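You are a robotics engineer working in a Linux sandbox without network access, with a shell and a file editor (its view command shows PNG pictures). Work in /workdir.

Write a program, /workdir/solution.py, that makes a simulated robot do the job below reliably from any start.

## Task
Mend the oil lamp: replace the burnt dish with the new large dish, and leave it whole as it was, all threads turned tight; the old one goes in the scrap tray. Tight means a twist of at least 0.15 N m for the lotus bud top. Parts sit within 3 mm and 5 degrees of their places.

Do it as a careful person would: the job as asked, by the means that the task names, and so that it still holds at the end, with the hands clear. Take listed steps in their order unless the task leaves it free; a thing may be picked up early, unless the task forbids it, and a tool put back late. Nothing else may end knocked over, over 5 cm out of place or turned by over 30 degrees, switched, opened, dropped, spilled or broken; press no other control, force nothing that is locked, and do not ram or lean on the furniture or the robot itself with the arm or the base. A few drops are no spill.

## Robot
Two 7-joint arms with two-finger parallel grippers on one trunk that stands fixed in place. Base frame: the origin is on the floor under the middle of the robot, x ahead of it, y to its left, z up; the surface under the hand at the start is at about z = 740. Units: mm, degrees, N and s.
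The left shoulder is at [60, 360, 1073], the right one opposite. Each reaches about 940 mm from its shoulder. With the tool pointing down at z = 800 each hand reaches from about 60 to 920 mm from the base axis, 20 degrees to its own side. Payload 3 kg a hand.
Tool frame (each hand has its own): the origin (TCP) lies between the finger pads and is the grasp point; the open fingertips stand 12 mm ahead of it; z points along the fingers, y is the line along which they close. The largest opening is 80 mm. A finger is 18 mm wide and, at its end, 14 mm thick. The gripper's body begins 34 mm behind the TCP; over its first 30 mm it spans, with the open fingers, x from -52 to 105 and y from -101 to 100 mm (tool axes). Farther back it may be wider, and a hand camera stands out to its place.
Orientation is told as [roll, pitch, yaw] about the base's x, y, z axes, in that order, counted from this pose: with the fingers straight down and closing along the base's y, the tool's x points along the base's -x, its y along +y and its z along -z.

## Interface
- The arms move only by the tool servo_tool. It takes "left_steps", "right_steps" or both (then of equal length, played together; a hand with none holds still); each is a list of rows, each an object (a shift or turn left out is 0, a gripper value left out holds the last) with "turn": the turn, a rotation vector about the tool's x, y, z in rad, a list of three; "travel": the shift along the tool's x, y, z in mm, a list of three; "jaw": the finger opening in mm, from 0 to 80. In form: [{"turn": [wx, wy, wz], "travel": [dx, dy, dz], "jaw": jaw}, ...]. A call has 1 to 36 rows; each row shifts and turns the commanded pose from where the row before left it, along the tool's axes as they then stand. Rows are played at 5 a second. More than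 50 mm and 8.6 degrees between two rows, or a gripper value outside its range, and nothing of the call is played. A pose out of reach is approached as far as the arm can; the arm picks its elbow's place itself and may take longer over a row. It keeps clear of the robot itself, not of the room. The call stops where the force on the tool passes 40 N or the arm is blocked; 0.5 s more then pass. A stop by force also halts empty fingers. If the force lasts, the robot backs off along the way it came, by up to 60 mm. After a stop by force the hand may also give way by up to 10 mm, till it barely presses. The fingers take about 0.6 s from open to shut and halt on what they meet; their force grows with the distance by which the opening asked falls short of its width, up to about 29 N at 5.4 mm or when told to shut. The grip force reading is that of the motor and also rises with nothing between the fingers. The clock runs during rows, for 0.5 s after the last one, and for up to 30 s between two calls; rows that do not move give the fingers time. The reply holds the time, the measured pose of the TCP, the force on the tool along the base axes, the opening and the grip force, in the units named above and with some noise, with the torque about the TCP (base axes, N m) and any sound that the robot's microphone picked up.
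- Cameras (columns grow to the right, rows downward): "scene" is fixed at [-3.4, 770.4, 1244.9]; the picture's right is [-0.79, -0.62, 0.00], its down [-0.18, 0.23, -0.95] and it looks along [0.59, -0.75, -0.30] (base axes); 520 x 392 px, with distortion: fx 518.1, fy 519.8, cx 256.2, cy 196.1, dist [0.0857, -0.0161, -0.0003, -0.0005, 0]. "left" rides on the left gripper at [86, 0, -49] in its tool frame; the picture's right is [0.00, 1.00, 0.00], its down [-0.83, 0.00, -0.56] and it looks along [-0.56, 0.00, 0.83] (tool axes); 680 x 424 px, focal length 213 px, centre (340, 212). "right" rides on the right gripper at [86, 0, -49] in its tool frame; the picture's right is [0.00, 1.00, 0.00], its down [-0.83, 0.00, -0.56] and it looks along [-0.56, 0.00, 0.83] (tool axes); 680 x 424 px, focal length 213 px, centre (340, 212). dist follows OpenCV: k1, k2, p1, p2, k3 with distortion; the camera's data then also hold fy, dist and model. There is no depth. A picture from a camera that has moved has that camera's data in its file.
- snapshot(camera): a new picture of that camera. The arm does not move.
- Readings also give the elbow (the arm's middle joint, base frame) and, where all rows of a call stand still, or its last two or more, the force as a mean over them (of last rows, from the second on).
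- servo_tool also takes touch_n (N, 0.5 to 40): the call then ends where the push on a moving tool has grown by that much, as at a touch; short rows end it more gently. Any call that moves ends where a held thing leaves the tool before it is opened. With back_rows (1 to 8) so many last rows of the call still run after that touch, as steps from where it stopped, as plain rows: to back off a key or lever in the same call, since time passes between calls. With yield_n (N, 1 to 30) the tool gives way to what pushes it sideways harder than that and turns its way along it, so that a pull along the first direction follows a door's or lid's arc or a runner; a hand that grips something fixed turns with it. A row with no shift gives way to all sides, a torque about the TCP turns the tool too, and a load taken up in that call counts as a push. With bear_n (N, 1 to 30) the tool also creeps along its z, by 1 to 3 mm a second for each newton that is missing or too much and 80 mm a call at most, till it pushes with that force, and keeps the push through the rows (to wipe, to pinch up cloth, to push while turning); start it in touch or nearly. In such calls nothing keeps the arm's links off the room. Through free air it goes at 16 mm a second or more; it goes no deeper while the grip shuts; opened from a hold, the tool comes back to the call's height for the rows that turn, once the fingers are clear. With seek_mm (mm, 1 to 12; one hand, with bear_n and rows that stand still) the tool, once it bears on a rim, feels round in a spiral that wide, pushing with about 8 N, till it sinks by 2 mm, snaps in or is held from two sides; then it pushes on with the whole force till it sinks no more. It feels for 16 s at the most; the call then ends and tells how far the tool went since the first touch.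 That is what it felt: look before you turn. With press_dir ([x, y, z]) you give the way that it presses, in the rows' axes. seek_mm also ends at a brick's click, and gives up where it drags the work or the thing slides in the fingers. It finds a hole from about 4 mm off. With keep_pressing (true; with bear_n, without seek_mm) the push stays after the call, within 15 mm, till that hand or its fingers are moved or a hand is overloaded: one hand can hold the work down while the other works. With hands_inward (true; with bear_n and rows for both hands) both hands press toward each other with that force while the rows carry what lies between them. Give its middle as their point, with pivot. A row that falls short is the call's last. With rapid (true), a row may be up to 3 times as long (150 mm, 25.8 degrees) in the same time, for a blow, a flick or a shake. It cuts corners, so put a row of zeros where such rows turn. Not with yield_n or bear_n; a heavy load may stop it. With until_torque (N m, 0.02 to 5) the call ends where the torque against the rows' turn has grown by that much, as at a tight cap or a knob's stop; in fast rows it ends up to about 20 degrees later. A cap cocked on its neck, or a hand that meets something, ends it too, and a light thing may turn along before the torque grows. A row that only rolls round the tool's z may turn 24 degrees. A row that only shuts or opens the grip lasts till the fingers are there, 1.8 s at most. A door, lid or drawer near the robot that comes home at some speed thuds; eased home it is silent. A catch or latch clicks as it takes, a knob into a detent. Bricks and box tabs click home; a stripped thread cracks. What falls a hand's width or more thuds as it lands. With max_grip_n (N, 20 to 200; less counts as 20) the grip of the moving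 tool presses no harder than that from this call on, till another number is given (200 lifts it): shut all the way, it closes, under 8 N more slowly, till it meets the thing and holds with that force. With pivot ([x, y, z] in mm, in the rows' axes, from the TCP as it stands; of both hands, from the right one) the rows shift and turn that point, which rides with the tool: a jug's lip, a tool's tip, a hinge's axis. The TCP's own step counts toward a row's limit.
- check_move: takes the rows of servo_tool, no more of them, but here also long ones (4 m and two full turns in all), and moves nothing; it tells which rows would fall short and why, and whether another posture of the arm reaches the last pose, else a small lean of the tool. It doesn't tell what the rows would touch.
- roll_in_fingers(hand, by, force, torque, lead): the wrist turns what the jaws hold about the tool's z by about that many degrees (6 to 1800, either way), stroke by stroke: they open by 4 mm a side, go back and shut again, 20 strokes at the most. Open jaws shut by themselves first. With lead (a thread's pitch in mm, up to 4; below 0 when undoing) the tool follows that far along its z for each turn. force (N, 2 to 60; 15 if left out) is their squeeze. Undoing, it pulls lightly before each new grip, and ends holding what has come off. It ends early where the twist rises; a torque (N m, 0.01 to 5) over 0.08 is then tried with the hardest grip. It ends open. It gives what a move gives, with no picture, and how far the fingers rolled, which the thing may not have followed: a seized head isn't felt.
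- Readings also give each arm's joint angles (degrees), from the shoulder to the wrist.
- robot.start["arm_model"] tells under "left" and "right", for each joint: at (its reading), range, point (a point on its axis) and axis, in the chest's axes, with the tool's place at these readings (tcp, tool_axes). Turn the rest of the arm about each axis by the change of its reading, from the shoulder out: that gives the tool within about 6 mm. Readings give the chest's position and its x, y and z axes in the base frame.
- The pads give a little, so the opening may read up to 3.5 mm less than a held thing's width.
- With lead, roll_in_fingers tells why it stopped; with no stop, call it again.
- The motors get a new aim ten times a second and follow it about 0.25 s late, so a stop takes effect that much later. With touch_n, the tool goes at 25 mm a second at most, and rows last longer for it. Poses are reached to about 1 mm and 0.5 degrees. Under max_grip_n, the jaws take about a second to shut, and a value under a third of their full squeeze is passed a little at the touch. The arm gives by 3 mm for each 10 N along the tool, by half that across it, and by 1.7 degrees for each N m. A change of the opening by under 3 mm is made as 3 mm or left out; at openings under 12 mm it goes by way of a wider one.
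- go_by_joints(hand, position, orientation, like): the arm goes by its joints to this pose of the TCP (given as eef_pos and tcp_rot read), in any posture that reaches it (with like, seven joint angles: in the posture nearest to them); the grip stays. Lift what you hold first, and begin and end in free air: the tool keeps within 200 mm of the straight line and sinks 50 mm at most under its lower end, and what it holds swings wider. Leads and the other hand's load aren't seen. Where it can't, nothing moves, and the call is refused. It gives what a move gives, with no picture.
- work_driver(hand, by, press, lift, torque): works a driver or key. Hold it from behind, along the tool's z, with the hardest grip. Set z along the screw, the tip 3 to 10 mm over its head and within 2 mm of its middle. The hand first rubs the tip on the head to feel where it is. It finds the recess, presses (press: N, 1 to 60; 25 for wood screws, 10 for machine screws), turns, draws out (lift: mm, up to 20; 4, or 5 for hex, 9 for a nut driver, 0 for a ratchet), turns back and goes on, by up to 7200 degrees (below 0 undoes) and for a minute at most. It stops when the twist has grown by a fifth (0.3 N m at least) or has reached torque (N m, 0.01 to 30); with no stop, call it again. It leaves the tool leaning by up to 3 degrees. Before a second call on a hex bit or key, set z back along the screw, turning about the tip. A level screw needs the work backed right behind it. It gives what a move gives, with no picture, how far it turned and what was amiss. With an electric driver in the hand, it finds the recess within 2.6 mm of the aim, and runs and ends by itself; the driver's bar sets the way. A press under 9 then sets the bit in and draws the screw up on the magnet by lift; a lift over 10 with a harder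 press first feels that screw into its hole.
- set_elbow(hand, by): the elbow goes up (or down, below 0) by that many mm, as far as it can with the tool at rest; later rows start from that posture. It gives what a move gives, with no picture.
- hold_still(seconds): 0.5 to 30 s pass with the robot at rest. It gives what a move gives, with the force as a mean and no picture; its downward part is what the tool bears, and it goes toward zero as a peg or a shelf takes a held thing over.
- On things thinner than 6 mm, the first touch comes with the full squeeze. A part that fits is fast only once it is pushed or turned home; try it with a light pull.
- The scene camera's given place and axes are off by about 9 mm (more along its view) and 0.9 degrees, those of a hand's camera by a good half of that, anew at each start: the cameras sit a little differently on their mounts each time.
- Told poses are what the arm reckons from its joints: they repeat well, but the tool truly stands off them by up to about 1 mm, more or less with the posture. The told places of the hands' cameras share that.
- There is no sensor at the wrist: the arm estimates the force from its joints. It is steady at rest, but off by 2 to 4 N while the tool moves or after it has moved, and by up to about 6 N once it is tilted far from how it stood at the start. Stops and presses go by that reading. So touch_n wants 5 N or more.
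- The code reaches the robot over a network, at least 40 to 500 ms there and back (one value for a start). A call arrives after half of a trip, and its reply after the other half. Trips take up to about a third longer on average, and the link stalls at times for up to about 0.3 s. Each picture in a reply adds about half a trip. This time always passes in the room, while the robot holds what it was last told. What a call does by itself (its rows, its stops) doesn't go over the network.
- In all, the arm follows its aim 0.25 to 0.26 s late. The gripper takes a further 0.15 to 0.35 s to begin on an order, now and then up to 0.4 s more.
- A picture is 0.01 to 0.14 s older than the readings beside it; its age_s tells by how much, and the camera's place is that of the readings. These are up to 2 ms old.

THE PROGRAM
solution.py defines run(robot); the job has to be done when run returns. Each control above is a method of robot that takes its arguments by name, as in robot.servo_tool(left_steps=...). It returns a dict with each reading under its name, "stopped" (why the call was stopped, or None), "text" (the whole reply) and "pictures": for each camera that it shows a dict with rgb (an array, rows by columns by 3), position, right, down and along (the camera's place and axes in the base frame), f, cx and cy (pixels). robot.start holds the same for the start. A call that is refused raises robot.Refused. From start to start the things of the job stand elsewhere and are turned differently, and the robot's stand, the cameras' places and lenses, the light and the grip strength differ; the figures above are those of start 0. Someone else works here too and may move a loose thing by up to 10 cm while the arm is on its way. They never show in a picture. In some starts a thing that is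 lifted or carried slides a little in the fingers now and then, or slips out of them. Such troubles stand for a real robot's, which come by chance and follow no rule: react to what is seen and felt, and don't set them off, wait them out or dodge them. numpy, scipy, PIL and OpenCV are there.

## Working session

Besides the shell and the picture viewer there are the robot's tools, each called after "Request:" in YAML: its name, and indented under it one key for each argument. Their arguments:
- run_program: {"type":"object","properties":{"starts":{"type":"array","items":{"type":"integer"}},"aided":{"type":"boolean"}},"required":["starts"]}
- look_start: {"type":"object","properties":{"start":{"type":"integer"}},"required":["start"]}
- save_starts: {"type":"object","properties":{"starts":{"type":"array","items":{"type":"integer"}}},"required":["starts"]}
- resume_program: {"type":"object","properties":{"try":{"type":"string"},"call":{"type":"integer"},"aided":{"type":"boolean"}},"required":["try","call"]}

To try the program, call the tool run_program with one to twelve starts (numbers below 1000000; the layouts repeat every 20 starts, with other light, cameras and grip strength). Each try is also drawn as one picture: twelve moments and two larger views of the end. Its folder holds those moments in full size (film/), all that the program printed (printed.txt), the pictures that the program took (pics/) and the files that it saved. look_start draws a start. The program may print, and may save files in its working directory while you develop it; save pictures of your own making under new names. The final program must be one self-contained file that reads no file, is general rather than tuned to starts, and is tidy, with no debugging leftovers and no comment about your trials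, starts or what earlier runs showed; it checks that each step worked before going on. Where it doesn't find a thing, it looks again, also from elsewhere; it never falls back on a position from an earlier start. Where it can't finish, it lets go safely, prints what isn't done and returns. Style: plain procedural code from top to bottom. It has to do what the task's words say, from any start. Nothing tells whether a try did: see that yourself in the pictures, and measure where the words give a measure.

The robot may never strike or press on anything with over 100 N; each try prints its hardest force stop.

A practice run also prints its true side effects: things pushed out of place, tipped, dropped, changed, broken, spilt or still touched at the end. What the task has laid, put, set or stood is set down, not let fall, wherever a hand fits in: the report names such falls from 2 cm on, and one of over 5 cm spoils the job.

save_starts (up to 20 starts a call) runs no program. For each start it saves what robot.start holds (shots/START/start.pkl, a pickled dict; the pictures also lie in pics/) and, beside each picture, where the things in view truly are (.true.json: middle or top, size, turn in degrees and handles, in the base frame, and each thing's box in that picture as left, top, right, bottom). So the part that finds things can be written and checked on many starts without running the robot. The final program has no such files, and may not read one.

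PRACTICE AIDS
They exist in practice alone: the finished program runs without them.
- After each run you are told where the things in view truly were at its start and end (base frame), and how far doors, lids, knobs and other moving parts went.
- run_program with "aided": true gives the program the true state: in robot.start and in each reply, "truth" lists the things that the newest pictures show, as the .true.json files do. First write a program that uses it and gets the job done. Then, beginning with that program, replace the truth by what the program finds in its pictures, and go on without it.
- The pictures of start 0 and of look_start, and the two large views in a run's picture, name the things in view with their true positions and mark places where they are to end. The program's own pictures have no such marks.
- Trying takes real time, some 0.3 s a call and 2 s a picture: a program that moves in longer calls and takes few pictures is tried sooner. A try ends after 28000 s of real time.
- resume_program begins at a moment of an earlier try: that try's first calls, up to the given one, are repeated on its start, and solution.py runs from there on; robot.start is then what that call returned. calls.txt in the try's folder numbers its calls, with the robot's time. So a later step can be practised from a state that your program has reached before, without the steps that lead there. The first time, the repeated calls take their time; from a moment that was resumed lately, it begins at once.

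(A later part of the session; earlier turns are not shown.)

```bash
cd /workdir && cat src/a_vision.py; cat src/z_dev.py; cat build.sh
```

```text
"""Mends the oil lamp with the left hand, guided by the camera on that hand.

The top is unscrewed, the parts over the burnt dish are laid aside, the burnt dish goes in the
scrap tray, the new dish and the other parts go back on the rod, and the top is turned tight.
Lengths are in mm and angles in degrees. A pose is a pair (place, axes) in the base frame.
"""
import contextlib
import itertools
import math

import cv2
import numpy as np
from scipy.optimize import least_squares
from scipy.spatial.transform import Rotation as Rot

TABLE = 740.0
TRAVEL_HEIGHT = 965.0
SHOULDER = np.array([60.0, 360.0])
UP = np.array([0.0, 0.0, 1.0])
ROUND = np.linspace(0, 2 * np.pi, 60, endpoint=False)
CELL = 4
GRID = np.stack(np.meshgrid(np.arange(120.0, 1080, CELL), np.arange(-480.0, 720, CELL), indexing="ij"), axis=2)

# Shapes: colour class, profile as (height, radius), and a five-lobed rim as (height, radius by harmonics).
BRASS, RED, BLACK, STEEL = (255, 0, 0), (0, 255, 0), (0, 0, 255), (0, 0, 0)
SHAPES = {
    "foot": (BRASS, [(0, 55), (4, 55), (8, 51), (20, 37), (32, 20), (38, 13)], None),
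    "rod": (STEEL, [(0, 3), (142, 3)], None),
    "stem": (BRASS, [(0, 12), (7, 12), (8, 10), (17, 16), (27, 10), (31, 12)], None),
    "burnt dish": (BLACK, [(0, 14), (3, 30), (9, 44), (9, 12), (28, 12)], (10, 55, 5.95, 2.4, 0.45)),
    "large dish": (BRASS, [(0, 14), (3, 30), (9, 44), (9, 12), (28, 12)], (10, 55, 5.95, 2.4, 0.45)),
    "spool": (BRASS, [(0, 12), (4, 12), (8, 8), (13, 12), (18, 8), (22, 12), (26, 12)], None),
    "small dish": (BRASS, [(0, 12), (3, 20), (9, 30), (9, 12), (28, 12)], (11, 36.75, 3.95, 1.7, 0.35)),
    "bead": (RED, [(0, 8), (2, 11.6), (5, 13.8), (9, 14.4), (13, 13), (16, 9.6), (18, 4)], None),
    "top": (BRASS, [(0, 9.8), (3, 10.4), (6, 7), (9, 8.5), (12, 11.4), (15, 12.9), (18, 13.4), (22, 12.3),
                    (26, 9.7), (31, 5.9), (40, 0.6)], None),
    "tray": (RED, [(0, 82.5), (30, 82.5)], None),
}
RADIUS = {name: sum(rim[1:]) if rim else max(r for _, r in profile) for name, (_, profile, rim) in SHAPES.items()}
HEIGHT = {name: profile[-1][0] for name, (_, profile, _) in SHAPES.items()}
RADIUS["lamp"] = RADIUS["large dish"]
SEATS = {"foot": 0, "rod": 38, "stem": 38, "burnt dish": 69, "large dish": 69, "spool": 97, "small dish": 123,
         "bead": 151, "top": 169}
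# Grips: height of the tool over the part's base, width between the pads, lean of the hand.
# Leaning lets the rod pass between the gripper's body and its camera.
GRIPS = {"top": (18.5, 26.6, 0), "bead": (14.5, 27.4, 0), "small dish": (29, 23, 40), "spool": (17.5, 23, 40),
         "burnt dish": (27, 23, 40), "large dish": (24, 23, 40)}
# The tilts at which the small parts can rest, and the leans at which the hand can take a part from the table.
RESTS = {"top": (0, 79, 126), "bead": (0, 90), "spool": (0, 90)}
LEANS = (-28, -20, 0, 20, 40, 50)
DISHES = ("burnt dish", "large dish", "small dish")
WHOLE = ["foot", "rod", "stem", "large dish", "spool", "small dish", "bead", "top"]
ROD_END, THREAD, PITCH, PLATE, TRAY_FLOOR = 180, 6.0, 1.0, 9, 4
TIGHT, TWIST_PER_DEGREE = 0.15, 0.0033
SLIDE, SLIDE_AND_SPIN = np.eye(6)[:2], np.eye(6)[[0, 1, 5]]
SEEN, SURE = 0.3, 0.42
PATIENCE = 14

ARM, EYE, MAP, THINGS, ON_ROD, LOST, STRAYS = {}, {}, {}, {}, {}, {}, {}


class Stuck(Exception):
    """The job cannot go on."""


class Mishap(Exception):
    """A step went wrong and may be tried again."""


def spin(degrees):
    return Rot.from_euler("z", degrees, degrees=True).as_matrix()


def yaw_of(axes):
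    return math.degrees(math.atan2(-axes[0, 1], axes[1, 1]))


def tilt_of(axes):
    return math.degrees(math.acos(np.clip(axes[2, 2], -1, 1)))


def at(place, height):
    return np.array([place[0], place[1], height], float)


def apart(place, other):
    return np.linalg.norm(place[..., :2] - other[:2], axis=-1)


def disc(radius):
    return cv2.getStructuringElement(cv2.MORPH_ELLIPSE, (2 * round(radius / CELL) + 1,) * 2)


def cells(layer, points):
    index = np.clip(np.round((points[..., :2] - GRID[0, 0]) / CELL).astype(int), 0, np.subtract(layer.shape, 1))
    return layer[index[..., 0], index[..., 1]]


# ---------------------------------------------------------------- pictures

def told_camera(picture):
    return np.array(picture["position"], float), np.column_stack([picture["right"], picture["down"], picture["along"]])


def centre_of(picture):
    return np.array([picture["cx"], picture["cy"]]) - 0.5


def true_camera(picture):
    place, axes = told_camera(picture)
    return {"at": place + axes @ EYE["shift"], "axes": axes @ EYE["turn"], "f": picture["f"], "centre": centre_of(picture)}


def project(view, points):
    local = (points - view["at"]) @ view["axes"]
    return view["f"] * local[..., :2] / np.maximum(local[..., 2:], 5) + view["centre"]


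def chroma(rgb):
    logs = np.log(cv2.GaussianBlur(rgb.astype(np.float32), (0, 0), 0.7) + 8)
    return logs[..., 0] - logs[..., 1], logs[..., 1] - logs[..., 2], np.exp(logs).mean(axis=2) - 8


def finger_pads(pictures):
    """The pixels of the two dark fingertips, which alone stay dark in all pictures."""
    brightest = np.max([picture["rgb"].mean(axis=2) for picture in pictures], axis=0).astype(np.float32)
    pads = []
    for left in (170, 390):
        window = cv2.resize(brightest[255:365, left:left + 120], None, fx=4, fy=4, interpolation=cv2.INTER_CUBIC)
        dark, usual = np.percentile(window, [5, 50])
        mask = cv2.morphologyEx((window < dark + 0.38 * (usual - dark)).astype(np.uint8), cv2.MORPH_OPEN, np.ones((9, 9)))
        _, _, stats, middles = cv2.connectedComponentsWithStats(mask)
        pads.append((middles[1 + np.argmax(stats[1:, 4])] + 0.5) / 4 - 0.5 + (left, 255))
    return np.array(pads)


def shared_features(pictures):
    """Rows of (picture, other picture, pixel, other pixel) for features seen twice."""
    mask = np.full(pictures[0]["rgb"].shape[:2], 255, np.uint8)
    mask[370:] = mask[265:, 110:280] = mask[265:, 400:570] = 0
    sift = cv2.SIFT_create(contrastThreshold=0.012, enable_precise_upscale=True)
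    found = [sift.detectAndCompute(cv2.cvtColor(picture["rgb"], cv2.COLOR_RGB2GRAY), mask) for picture in pictures]
    return np.array([(i, j, *found[i][0][best.queryIdx].pt, *found[j][0][best.trainIdx].pt)
                     for i, j in itertools.combinations(range(len(pictures)), 2)
                     for best, second in cv2.BFMatcher().knnMatch(found[i][1], found[j][1], k=2)
                     if best.distance < 0.75 * second.distance])


def calibrate(pictures):
    """Finds how the camera truly sits on its mount, and the colour of the table in its pictures."""
    focal, centre = pictures[0]["f"], centre_of(pictures[0])
    places, axes = (np.array(part) for part in zip(*map(told_camera, pictures)))
    features = shared_features(pictures)

    def ray_misses(error, rows):
        i, j = rows[:, :2].astype(int).T
        origins, frames = places + axes @ error[:3], axes @ Rot.from_rotvec(error[3:], degrees=True).as_matrix()
        a, b = (np.einsum("nij,nj->ni", frames[k], np.column_stack([(pixels - centre) / focal, np.ones(len(rows))]))
                for k, pixels in ((i, rows[:, 2:4]), (j, rows[:, 4:])))
        base = origins[j] - origins[i]
        lines = [np.einsum("nji,nj->ni", frames[k], np.cross(base, ray))[:, :2] for k, ray in ((i, b), (j, a))]
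        return focal * (a * np.cross(base, b)).sum(axis=1) / np.linalg.norm(np.hstack(lines), axis=1)

    rough = np.zeros(6)
    for gate, scale in ((12, 2), (3, 0.5), (1.2, 0.3)):
        good = features[np.abs(ray_misses(rough, features)) < gate]
        rough = least_squares(lambda e: np.r_[ray_misses(e, good), e[:3] / 30, e[3:] / 3], rough, loss="soft_l1", f_scale=scale).x
    pads, (mount, mount_axes) = finger_pads(pictures), EYE["mount"]

    def pad_misses(error):
        camera = {"at": mount + mount_axes @ error[:3], "f": focal, "centre": centre,
                  "axes": mount_axes @ Rot.from_rotvec(error[3:], degrees=True).as_matrix()}
        pixels = project(camera, np.array([[1.8, -44.5, 1.7], [1.8, 44.5, 1.7]]))
        return np.r_[(pixels - pads).ravel() / 0.1, (error - rough) / [2, 2, 2, 0.1, 0.1, 0.1]]

    error = least_squares(pad_misses, rough).x
    EYE.update(shift=error[:3], turn=Rot.from_rotvec(error[3:], degrees=True).as_matrix())
    ahead = np.array([(x, y, TABLE) for x in range(420, 700, 5) for y in range(-100, 350, 5)])
    samples = []
    for picture in pictures:
        pixels = project(true_camera(picture), ahead).astype(int)
        pixels = pixels[((pixels >= 0) & (pixels < (2 * centre[0], 265))).all(axis=1)]
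        samples.append(np.dstack(chroma(picture["rgb"]))[pixels[:, 1], pixels[:, 0]])
    EYE["wood"] = np.median(np.vstack(samples), axis=0)


def make_view(picture, gap):
    """Sorts the pixels into brass, red and black, into wood and paper, and masks the hand."""
    view = true_camera(picture)
    a, b, light = chroma(picture["rgb"])
    a0, b0, light0 = EYE["wood"]
    for width in (0.07, 0.04):
        near = np.hypot(a - a0, 0.6 * (b - b0)) < width
        if near.sum() > 5000:
            a0, b0, light0 = np.median(a[near]), np.median(b[near]), np.median(light[near])
    a, b, light = a - a0, b - b0, light / light0
    grey = np.clip(-(0.21 * a + 0.33 * b) / 0.08, 0, 1)
    red = np.clip((a - 0.1) / 0.4, 0, 1)
    near_black = cv2.dilate(cv2.blur(grey * (light < 0.55) * (1 - red), (3, 3)), np.ones((7, 7)))
    black = np.clip((0.85 - light) / 0.5, 0, 1) * near_black * (1 - red)
    brass = np.clip((0.6 * b - a - 0.02) / 0.07, 0, 1) * np.clip(2 - 2 * grey + (light > 1.7), 0, 1) * (1 - black)
    view["colours"] = np.dstack([brass * np.clip(light / 0.15 - 1, 0, 1), red, black]).astype(np.float32)
    view["ground"] = np.dstack([(np.abs(0.6 * b - a) < 0.05) & (grey < 0.6), (grey > 0.9) & (light > 1.05)]).astype(np.float32)
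    place, axes = told_camera(picture)
    tool_axes = axes @ EYE["mount"][1].T
    view["tool"] = place - tool_axes @ EYE["mount"][0], tool_axes
    blocks = [[(x * w, side * (gap / 2 + y), z) for x in (-1, 1)
               for w, y, z in ((9.5, -1, 13), (9.5, 14, 13), (9.5, -1, -10), (12, 4, -40), (12, 34, -40))] for side in (-1, 1)]
    blocks.append([(x, y, z) for x, z in ((-18, -36), (19, -36), (32, -55)) for y in (-101, 101)])
    view["seen"] = np.ones(a.shape, np.uint8)
    return masked(view, [project(view, view["tool"][0] + block @ tool_axes.T) for block in blocks], 2)


def masked(view, polygons, margin):
    clear = np.ones_like(view["seen"])
    for points in polygons:
        cv2.fillConvexPoly(clear, cv2.convexHull(points.round().astype(np.int32)), 0)
    return dict(view, seen=view["seen"] * cv2.erode(clear, np.ones((2 * margin + 1,) * 2, np.uint8), borderValue=0))


# ---------------------------------------------------------------- fitting shapes to pictures

def stack_of(name):
    return list(ON_ROD.items()) if name == "lamp" else [(name, 0)]


def pose_of(name):
    if name in ON_ROD:
        place, axes = THINGS["lamp"]
        return place + ON_ROD[name] * UP, axes
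    return THINGS[name]


def seat_of(name):
    """How high a part's base is when it is put on the rod; the top then rests on the start of its thread."""
    return SEATS[name] + THREAD * (name == "top")


def outlines(view, name, place, axes):
    """The thing's picture as polygons, each as (height of its part, colour, pixels)."""
    polygons = []
    for part, lift in stack_of(name):
        colour, profile, rim = SHAPES[part]
        z, r = np.array(profile, float).T[:, :, None]
        if part == "tray":
            r = r / np.maximum(np.abs(np.cos(ROUND)), np.abs(np.sin(ROUND)))
        rings = np.stack([r * np.cos(ROUND), r * np.sin(ROUND), z + lift + 0 * ROUND], axis=2)
        rings = project(view, place + rings @ axes.T).astype(np.float32)
        shapes = [cv2.convexHull(rings[i:i + 2].reshape(-1, 2))[:, 0] for i in range(len(rings) - 1)]
        if rim:
            r = sum(c * np.cos(5 * k * ROUND) for k, c in enumerate(rim[1:]))
            edge = np.column_stack([r * np.cos(ROUND), r * np.sin(ROUND), rim[0] + lift + 0 * ROUND])
            shapes.append(project(view, place + edge @ axes.T))
        polygons += [(place[2] + lift, colour, pixels) for pixels in shapes]
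    return polygons


def frame_of(view, polygons, margin):
    points = np.vstack([pixels for _, _, pixels in polygons])
    size = view["seen"].shape[::-1]
    low = np.clip(points.min(axis=0) - margin, 0, np.subtract(size, 8)).astype(int)
    high = np.clip(points.max(axis=0) + margin, low + 8, size).astype(int)
    return np.s_[low[1]:high[1], low[0]:high[0]]


def draw(polygons, frame):
    rows, cols = frame
    canvas = np.zeros((3 * (rows.stop - rows.start), 3 * (cols.stop - cols.start), 3), np.uint8)
    for _, colour, pixels in sorted(polygons, key=lambda polygon: polygon[0]):
        fine = ((pixels - (cols.start, rows.start)) * 3 + 1) * 16
        cv2.fillPoly(canvas, [fine.round().astype(np.int32)], colour, shift=4)
    return cv2.resize(canvas, None, fx=1 / 3, fy=1 / 3, interpolation=cv2.INTER_AREA).astype(np.float32) / 255


def edges(image, seen, blur):
    weight = seen.astype(np.float32)
    fine, coarse = (cv2.GaussianBlur(image * weight[..., None], (0, 0), s) / (cv2.GaussianBlur(weight, (0, 0), s)[..., None] + 1e-3)
                    for s in (blur, 2.5 * blur))
    return (fine - coarse)[seen > 0].ravel()


def shifted(place, axes, twist):
    return place + twist[:3], Rot.from_rotvec(twist[3:], degrees=True).as_matrix() @ axes


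def fit(views, name, pose, freedoms, blurs=(4, 2, 1)):
    """Moves the pose along its freedoms till the thing, drawn among the other things, matches the views.

    Returns the pose and how well the thing's drawn edges correlate with those that the other things leave unexplained.
    """
    backdrops = [[polygon for other in THINGS if other != name for polygon in outlines(view, other, *THINGS[other])]
                 for view in views]
    pixel = min(np.linalg.norm(view["at"] - pose[0]) / view["f"] for view in views)
    for blur in np.divide(blurs, min(pixel, 1)):
        frames = [frame_of(view, outlines(view, name, *pose), 5 * blur + 3) for view in views]

        def drawn(twist, others=True):
            own = [[] if twist is None else outlines(view, name, *shifted(*pose, twist)) for view in views]
            return np.concatenate([edges(draw(backdrop * others + polygons, frame), view["seen"][frame], blur)
                                   for view, frame, backdrop, polygons in zip(views, frames, backdrops, own)])

        seen = np.concatenate([edges(view["colours"][frame], view["seen"][frame], blur) for view, frame in zip(views, frames)])
        step = 0.7 * blur * pixel
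        for rounds_left in range(4, -1, -1):
            model = drawn(np.zeros(6))
            gain = max(model @ seen / (model @ model + 1e-6), 0.3)
            if not rounds_left or not len(freedoms):
                break
            slopes = np.column_stack([(drawn(step * way) - drawn(-step * way)) / 2 for way in freedoms])
            change = np.linalg.solve(slopes.T @ slopes + 1e-3 * np.eye(len(freedoms)), slopes.T @ (seen / gain - model))
            pose = shifted(*pose, step * np.clip(change, -3, 3) @ freedoms)
            if np.abs(change).max() < 0.1:
                break
    backdrop, alone = drawn(None), drawn(np.zeros(6), False)
    own, rest = drawn(np.zeros(6)) - backdrop, seen - gain * backdrop
    return pose, float(own @ rest / math.sqrt(max(own @ own, 0.3 * alone @ alone) * (rest @ rest + 0.15 * alone @ alone) + 0.1))


def score_of(found):
    return found[1]


def from_above(views, layer, height):
    """The mean of one layer of the views over the level plane at this height."""
    total, count = 0, 0
    for view in views:
        pixels = project(view, np.dstack([GRID, np.full(GRID.shape[:2], height)])).astype(np.float32)
        seen = cv2.remap(view["seen"], pixels, None, cv2.INTER_NEAREST)[..., None].astype(np.float32)
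        total, count = total + seen * cv2.remap(view[layer], pixels, None, cv2.INTER_LINEAR), count + seen
    return total / np.maximum(count, 1)


def map_table(views):
    """Maps the table top, the room on its bare wood, and the leaflets that lean at its back."""
    wood, paper = np.moveaxis(from_above(views, "ground", TABLE), 2, 0)
    bare = cv2.morphologyEx((cv2.blur(wood, (3, 3)) > 0.45).astype(np.uint8), cv2.MORPH_OPEN, disc(8))
    _, labels, stats, _ = cv2.connectedComponentsWithStats(bare)
    bare = (labels == 1 + np.argmax(stats[1:, 4])).astype(np.uint8)
    top = cv2.fillConvexPoly(np.zeros_like(bare), cv2.convexHull(cv2.findNonZero(bare)), 1)
    white = cv2.morphologyEx((paper > 0.6).astype(np.uint8), cv2.MORPH_OPEN, disc(4))
    white = cv2.morphologyEx(cv2.morphologyEx(white, cv2.MORPH_CLOSE, disc(20)), cv2.MORPH_OPEN, disc(16))
    white *= cv2.dilate(top, disc(20)) * (GRID[..., 0] > np.median(GRID[bare > 0][:, 0]))
    sheets = np.zeros_like(bare)
    for outline in cv2.findContours(white, cv2.RETR_EXTERNAL, cv2.CHAIN_APPROX_SIMPLE)[0]:
        if cv2.contourArea(outline) * CELL ** 2 > 5000:
            cv2.fillConvexPoly(sheets, cv2.convexHull(outline), 1)
    depth = CELL * np.cumsum(np.maximum.accumulate(sheets, axis=0), axis=0)
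    MAP["wall"] = np.where(depth > 0, TABLE + np.minimum(20 + 2 * depth, 280), 0).astype(np.float32)
    MAP["table"] = top * (1 - cv2.morphologyEx((depth > 0).astype(np.uint8), cv2.MORPH_CLOSE, np.ones((1, 301 // CELL))))
    MAP["red"] = cv2.dilate(cv2.morphologyEx(from_above(views, "colours", TABLE)[..., 1], cv2.MORPH_OPEN, disc(16)), disc(16)) > 0.6
    MAP["room"], MAP["inside"] = (CELL * cv2.distanceTransform(area, cv2.DIST_L2, 5) for area in (bare, top))


def freedoms_of(name, axes):
    return SLIDE if name in RESTS and tilt_of(axes) < 10 or name == "lamp" and len(ON_ROD) < 4 else SLIDE_AND_SPIN


def middle_of(name, pose):
    return pose[0] + HEIGHT.get(name, 0) / 2 * pose[1][:, 2]


def lowest_point(name, axes):
    """How far a part with these axes reaches down, counted up from the middle of its base."""
    _, profile, rim = SHAPES[name]
    return min(z * axes[2, 2] - r * math.hypot(*axes[:2, 2]) for z, r in profile + ([rim[:2]] if rim else []))


def resting(name, spot, tilt, yaw):
    """The pose of a part that rests with its middle over this spot, tipped and turned by so much."""
    axes = spin(yaw) @ Rot.from_euler("y", tilt, degrees=True).as_matrix()
    return at(spot - HEIGHT[name] / 2 * axes[:, 2], spot[2] - lowest_point(name, axes)), axes


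def blobs(views, name, level):
    """How much each cell looks like the middle of this part on this level."""
    radius = RADIUS[name]
    layer = from_above(views, "colours", level + 0.45 * HEIGHT[name])[..., np.argmax(SHAPES[name][0])]
    core, edge, rim = (disc(r).astype(np.float32) for r in (0.85 * radius, 1.1 * radius + 4, 1.1 * radius + 24))
    ring = (cv2.filter2D(layer, -1, rim) - cv2.filter2D(layer, -1, edge)) / (rim.sum() - edge.sum())
    return cv2.filter2D(layer, -1, core / core.sum()) - ring


def nearest_views(views, place):
    showing = [view for view in views if (np.abs(project(view, place) - view["centre"]) < 0.92 * view["centre"]).all()]
    return sorted(showing, key=lambda view: np.linalg.norm(view["at"] - place))[:3]


def likely_spots(name, views):
    """The middles of the likeliest blobs for this thing on the table, apart from other known things."""
    marks = [(part, TABLE + lift) for part, lift in stack_of(name) if name != "lamp" or RADIUS[part] > 30]
    likely = np.mean([blobs(views, *mark) for mark in marks], axis=0) * MAP["table"] * (MAP["inside"] > 0.6 * RADIUS[name])
    likely[MAP["red"]] *= name != "bead"
    for other, pose in THINGS.items():
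        if other != name and ("tray" not in (name, other) or "lamp" in (name, other)):
            likely[apart(GRID, middle_of(other, pose)) < 0.8 * RADIUS[other] + 4] = 0
    spots = []
    while len(spots) < 4 and likely.max() > 0.08:
        spot = at(GRID[np.unravel_index(likely.argmax(), likely.shape)], TABLE)
        likely[apart(GRID, spot) < RADIUS[name] + 10] = 0
        spots.append(spot + TRAY_FLOOR * (name in GRIPS and in_tray(spot)) * UP)
    return spots


def ranked_fits(name, views, poses, freedoms=None, blurs=(4, 2, 1)):
    """Fits each of the poses to the views nearest to it; the best comes first."""
    fits = [fit(nearest_views(views, place), name, (place, axes), freedoms_of(name, axes) if freedoms is None else freedoms, blurs)
            for place, axes in poses if nearest_views(views, place)]
    return sorted(fits, key=score_of, reverse=True) + [(None, 0.0)]


def in_tray(place, margin=0):
    return "tray" in THINGS and np.abs(THINGS["tray"][1].T @ (place - THINGS["tray"][0]))[:2].max() < RADIUS["tray"] - margin


def search(name, views):
    """The best fit for a thing that stands somewhere on the table."""
    yaws = (0, 30, 60) if name == "tray" else (0, 24, 48) if len(freedoms_of(name, np.eye(3))) > 2 else (0,)
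    return ranked_fits(name, views, [(spot, spin(yaw)) for spot in likely_spots(name, views) for yaw in yaws])[0]


def best_rest(name, views, spots):
    """The best fit for a part that rests at one of these spots in any of its ways; near ties are put to all views."""
    turns = [(tilt, yaw) for tilt in RESTS[name][1:] for yaw in range(0, 360 if name == "top" else 180, 45)] if name in RESTS else []
    turns += [(0, yaw) for yaw in ((0,) if turns else (0, 24, 48))]
    rough = ranked_fits(name, views, [resting(name, spot, *turn) for spot in spots for turn in turns], [], (4,))
    fine = ranked_fits(name, views, [pose for pose, score in rough[:8] if score > 0.1], None, (4, 2))
    rivals = [(pose, score) for pose, score in fine if pose and score > 0.85 * fine[0][1]]
    return max(rivals, key=lambda rival: sum(fit([view], name, rival[0], [], (2,))[1] for view in views), default=fine[0])


def locate(name, views):
    """Fits the thing where it was last seen, else searches for it. Tells whether it was found."""
    pose, score = ranked_fits(name, views, [THINGS[name]] if name in THINGS else [])[0]
    if score < SURE:
        pose, score = max((pose, score), search(name, views), key=score_of)
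    if score > SEEN:
        THINGS[name] = pose
    return score > SEEN


# ================================================================ development logging
import pickle, time, traceback
_LOG, _OUT = [], []
_run = run
def _p(*a):
    _OUT[0].write(f"{ARM.get('now', {}).get('clock', 0):6.1f} " + " ".join(str(x) for x in a) + "\n"); _OUT[0].flush()
INJECT, SEED = 0, 0
if INJECT: PATIENCE = 16
_PLAN, _WAY = {}, [0]
def _plan(start):
    rng = np.random.default_rng(int(abs(start["left_eef_pos"][0] * 1e4 + start["right_eef_pos"][1] * 10)) + SEED)
    _PLAN.clear()
    for name in ("top", "bead", "small dish", "spool", "burnt dish", "large dish"):
        for where in ("rod", "table"):
            chance = INJECT * (2 if name in RESTS else 0.6)
            _PLAN[name, where] = [round(rng.uniform(25, 60) if rng.random() < 0.8 else rng.uniform(60, 300)) for _ in range(2) if rng.random() < chance]
    _p("plan", {k[0] + "/" + k[1]: v for k, v in _PLAN.items() if v})
def _inject(kw):
    if not ARM.get("held"):
        _WAY[:] = [0, "rod" if ARM.get("aim") and ARM["aim"][0][2] > 800 else "table"]; return False
    key = ARM["held"], _WAY[1]
    if not _PLAN[key] or len(kw) > 1: return False
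    for i, row in enumerate(kw["left_steps"]):
        d = np.linalg.norm(row.get("travel", 0))
        if _WAY[0] + d > _PLAN[key][0]:
            t = (_PLAN[key].pop(0) - _WAY[0]) / d
            kw["left_steps"] = kw["left_steps"][:i] + [{k: (np.array(v) * t).tolist() for k, v in row.items()}, {"jaw": gap() + 9}, {}, {}]
            return True
        _WAY[0] += d
class _Proxy:
    def __init__(self, robot): self.r, self.start, self.Refused = robot, robot.start, robot.Refused; _LOG.append(("start", {}, {k: v for k, v in robot.start.items() if k != "pictures"}))
    def __getattr__(self, name):
        def call(**kw):
            slip = name == "servo_tool" and _inject(kw)
            r = getattr(self.r, name)(**kw)
            if slip:
                r = self.r.servo_tool(left_steps=[{"jaw": 0}, {}]); r["stopped"] = f"injected slip of {ARM['held']} at {r['left_eef_pos']}"
            _LOG.append((name, kw, {k: v for k, v in r.items() if k != "pictures"}))
            if name == "go_by_joints": _p("  UNWIND", r["left_joint angles"], r["stopped"])
            if name == "snapshot": ARM["truth"] = r.get("truth")
            if name == "check_move" and "fall short:" in r["text"]: _p("  check", r["text"][:150])
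            if name == "servo_tool" and r["stopped"] and "as much as was asked" not in r["stopped"]: _p("  STOP", r["stopped"])
            return r
        return call
_NAMES = {"lamp": "oil lamp foot", "large dish": "large dish", "burnt dish": "burnt dish", "small dish": "small dish", "spool": "lamp spool", "bead": "red enamel bead", "top": "lotus bud top", "tray": "scrap"}
def _err(name, pose):
    t = [t for t in ARM.get("truth") or [] if t["name"] == _NAMES[name]]
    if not t: return f"{np.round(pose[0], 1)} yaw {yaw_of(pose[1]):.1f}"
    t = t[0]; off = {"large dish": 5.9, "burnt dish": 5.9, "small dish": 3.9}.get(name, 0); a = math.radians(t["yaw"] - 90)
    c = np.array(t.get("centre", t.get("top")), float) - off * np.array([math.cos(a), math.sin(a), 0])
    mid = pose[0] + pose[1][:, 2] * {"lamp": 90, "tray": 4}.get(name, HEIGHT.get(name, 0) / 2)
    return f"err {np.round(mid - c, 1).tolist()} yaw {(yaw_of(pose[1]) - t['yaw'] + 90 + 36) % 72 - 36:.1f} tilt {math.degrees(math.acos(min(1, pose[1][2, 2]))):.1f}/{t.get('tilt')}"
def _wrap(name, after=None):
    f = globals()[name]
    def g(*a, **k):
        try: r = f(*a, **k)
        except (Mishap, Stuck) as e:
            _p(name, "RAISED", str(e)[:90]); raise
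        except Exception:
            if name in ("mend", "survey"): _p("Error", traceback.format_exc()); print(traceback.format_exc()[-600:])
            raise
        try:
            if after: after(r, *a, **k)
        except Exception as e: _p("LOGERR", name, repr(e))
        return r
    globals()[name] = g
def _pose(p): return "None" if p is None else f"{np.round(p[0], 1).tolist()} b{bearing(p):.0f} l{lean_of(p[1]):.0f} room {forearm_room(p):.0f}"
_FIT = [None]
_FITS = []
_wrap("fit", lambda r, *a, **k: (_FIT.__setitem__(0, r), _FITS.append(r)))
def _score(p): return max([s for q, s in _FITS[-30:] if q is p] or [0])
_wrap("locate", lambda r, n, v: _p("  locate", n, r, f"s{_score(THINGS.get(n)):.2f}", _err(n, THINGS[n]) if r else ""))
_wrap("check_hold", lambda r, v: _p("  hold", "SLID" * bool(r), f"s{_FITS[-2][1]:.2f}/{_FITS[-1][1]:.2f} fit", _err(ARM["held"], _FITS[-2][0]), "| kept", _err(ARM["held"], held_pose(v["tool"])), "gap", gap()))
_wrap("choose", lambda r, *a, **k: _p("  choose", _pose(r)))
_wrap("feel", lambda r, h, *a: _p("  feel", r, round(h, 1), ARM["now"]["left_eef_pos"], ARM["now"]["left_wrist_force"]))
_wrap("twist_let_go", lambda r: _p("  twist", round(r, 2), "past", round((169 - ON_ROD["top"]) * 360), "grip", _GRIP[0], "true", [t["yaw"] for t in ARM.get("truth") or [] if t["name"] in (_NAMES["lamp"], _NAMES["top"])]))
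_GRIP = [0]
_wrap("close_on", lambda r, n, **k: _GRIP.__setitem__(0, ARM["now"]["left_grasp_force"]))
_wrap("sits_right", lambda r, n: _p("  sits", r, f"s{_FIT[0][1]:.2f}", _err(n, _FIT[0][0]), f"rel {yaw_of(THINGS['lamp'][1].T @ _FIT[0][0][1]):.1f}"))
_wrap("take", lambda r, n: _p("took", n, "call", len(_LOG) - 1))
_wrap("set_down", lambda r, *a: _p("LAID", *a, "call", len(_LOG) - 1))
_wrap("put_on_rod", lambda r, *a: _p("PUT", *a, "call", len(_LOG) - 1))
_wrap("is_bare", lambda r, *a: r or _p("  not bare"))
_wrap("best_rest", lambda r, n, v, sp: _p("  fallen", n, len(v), len(sp), f"s{r[1]:.2f}", r[0] and _err(n, r[0]), [(t.get("centre"), t.get("tilt")) for t in ARM.get("truth") or [] if t["name"] == _NAMES[n]]))
_wrap("screw_tight"); _wrap("mend"); _wrap("survey"); _wrap("find_fallen", lambda r, n: _p("found", n, n in ON_ROD, "call", len(_LOG) - 1))
def run(robot):
    _LOG.clear(); _OUT[:] = [open("out.txt", "w")]
    _plan(robot.start)
    try: _run(_Proxy(robot))
    except Exception:
        _p(traceback.format_exc()); print(traceback.format_exc()[-600:])
    finally:
        if not hasattr(type(robot), "mock"): pickle.dump(_LOG, open("log.pkl", "wb"))
#!/bin/bash
cd /workdir; cat src/a_vision.py src/b_arm.py src/c_job.py > final.py
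if [ "$1" = final ]; then cp final.py solution.py; else cat final.py src/z_dev.py > solution.py; fi
python -c "import solution" && wc -l final.py
```

```bash
cd /workdir && cat lp.py x9.py x3.py x7.py rep.sh m2.sh; ls runs | tail -20; ls
```

```text
import pickle,numpy as np,sys
L=pickle.load(open(f'runs/{sys.argv[1]}/log.pkl','rb'));last=None;prev=0
for i,(n,kw,x) in enumerate(L):
    for t in x.get('truth') or []:
        if t['name']=='oil lamp foot':
            v=np.r_[t['centre'][:2],t['yaw']]
            if last is None or np.abs(v-last).max()>=2: print('calls',prev,i,v,t.get('tilt'));last=v
            prev=i
import glob,re,numpy as np,collections
SE={'large':69,'spool':97,'small':123,'bead':151,'top':175}
H=collections.defaultdict(list)
for f in sorted(glob.glob('runs/0[12][0-9]_start*/out.txt')):
    feels=[];ch=None
    for l in open(f):
        m=re.search(r'choose \[(.*?)\] b(-?\d+) l(-?\d+)',l)
        if m: ch=np.array(eval(m[1]));feels=[]
        m=re.search(r'feel True (\S+) (\[.*?\])',l)
        if m: feels.append((float(m[1])+8,np.array(eval(m[2]))))
        m=re.search(r'PUT (\w+)|RAISED the (\w+).* does not go down',l)
        if m and feels and feels[0][0]>800 and 'put_on_rod' in l or m and m[1] and feels and feels[0][0]>800:
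            n=m[1] or m[2];b=[round(p[2]-s+740+SE[n]) for s,p in feels]
            H[n].append(b)
            if any(740+SE[n]+6<x<914 for x in b) and n!='top': print(f[5:17],n,b,'FAIL'*(not m[1]),[(p[:2]-ch[:2]).round(1).tolist() for s,p in feels][:3])
            feels=[]
print({k:len(v) for k,v in H.items()})
import glob,re,numpy as np,math,collections,sys
res=collections.defaultdict(list)
for f in sorted(glob.glob('runs/029_start*/out.txt')):
    L=open(f).read().split('\n');ch=None;feels=[];seek=0;kept=None;lamp=None
    for l in L:
        m=re.search(r'choose \[(.*?)\] b(-?\d+) l(-?\d+)',l)
        if m: ch=(np.array(eval(m[1])),int(m[2]));feels=[];seek=0
        m=re.search(r'kept err (\[.*?\])',l)
        if m: kept=np.array(eval(m[1]))
        m=re.search(r'feel True \S+ (\[.*?\])',l)
        if m: feels.append(np.array(eval(m[1])))
        if 'it sank' in l or 'felt' in l: seek+=1
        m=re.search(r'PUT (\w+)',l)
        if m and feels and ch[0][2]>800 and kept is not None:
            az=math.radians(math.degrees(math.atan2(ch[0][1]-360,ch[0][0]-60))+ch[1]);x=np.array([math.cos(az),math.sin(az)]);y=np.array([x[1],-x[0]])
            d=(feels[-1]-ch[0])[:2]
            res[m[1]].append((len(feels)>1,d@x,d@y,kept[:2]@x,kept[:2]@y))
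for k,v in res.items():
    v=np.array(v,float);print(k,len(v),'seek',v[:,0].mean().round(2),'final-aim',v[:,1:3].mean(0).round(2),v[:,1:3].std(0).round(2),'kept',v[:,3:].mean(0).round(2),v[:,3:].std(0).round(2))
import pickle,sys
L=pickle.load(open(f'runs/{sys.argv[1]}/log.pkl','rb'));t=0;last=None
for i,(n,k,r) in enumerate(L):
    t=r.get('clock',t)
    if r.get('truth') and n=='snapshot' and t>float(sys.argv[2]):
        d={x['name']:x for x in r['truth']}
        row=[(d[k]['yaw'],d[k]['tilt']) if k in d else None for k in('oil lamp foot','lamp stem','large dish','lamp spool','small dish','red enamel bead','lotus bud top')]
        if row!=last: print(i,t,row)
        last=row
#!/bin/bash
for d in runs/$1_start*; do echo "== $d"; grep -E "plan|SLID|RAISED|False s|fallen|found|not bare|Error|choose None|left the tool|sits False" $d/out.txt | grep -v "^.*put_on_rod RAISED\|take RAISED stopped\|RAISED injected" | cut -c1-${2:-150} | head -${3:-14}; done
#!/bin/bash
cd /workdir; export OMP_NUM_THREADS=1 OPENBLAS_NUM_THREADS=1
python mock.py $1 > /tmp/a.txt 2>&1 & python mock.py $2 > /tmp/b.txt 2>&1; wait
cat /tmp/a.txt /tmp/b.txt | grep -v "^The top is\|injected\|rammed top -2" | uniq -c | sed 's/np.float64//; s/^ *1 //' | cut -c1-150
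026_start138
027_start140
027_start141
027_start142
027_start143
027_start144
027_start145
028_start104
028_start108
028_start140
029_start146
029_start147
029_start148
029_start149
029_start150
029_start151
029_start152
029_start153
029_start154
029_start155
__pycache__
build.sh
cal1.pkl
cal1.py
cal2.py
cams.py
data.py
dev.py
dev2.py
dev3.py
ds1.py
e1.py
e10.py
e11.py
e12.py
e2.py
e3.py
e4.py
e5.py
e6.py
e7.py
e8.py
e9.py
ed.py
exp1.py
fa.py
fa2.py
fa3.py
final.py
g.py
h1.py
kin.py
lg.py
lg2.py
lgm.py
lib0.py
lib1.py
lp.py
m2.sh
mock.py
mock_028.py
mont.py
pics
rep.sh
replay.py
runs
sheet.py
shots
solution.py
src
src_014
src_016
src_017
src_021
src_022
src_025
src_028
start0
survey.py
t1.py
t2.py
t3.py
t4.py
t5.py
t6.py
t7.py
t8.py
t9.py
v1.py
v2.py
v3.py
v4.py
view
w1.py
w2.py
w3.py
w4.py
w5.py
w6.py
w7.py
w8.py
x1.py
x2.py
x3.py
x4.py
x5.py
x6.py
x7.py
x8.py
x9.py
```

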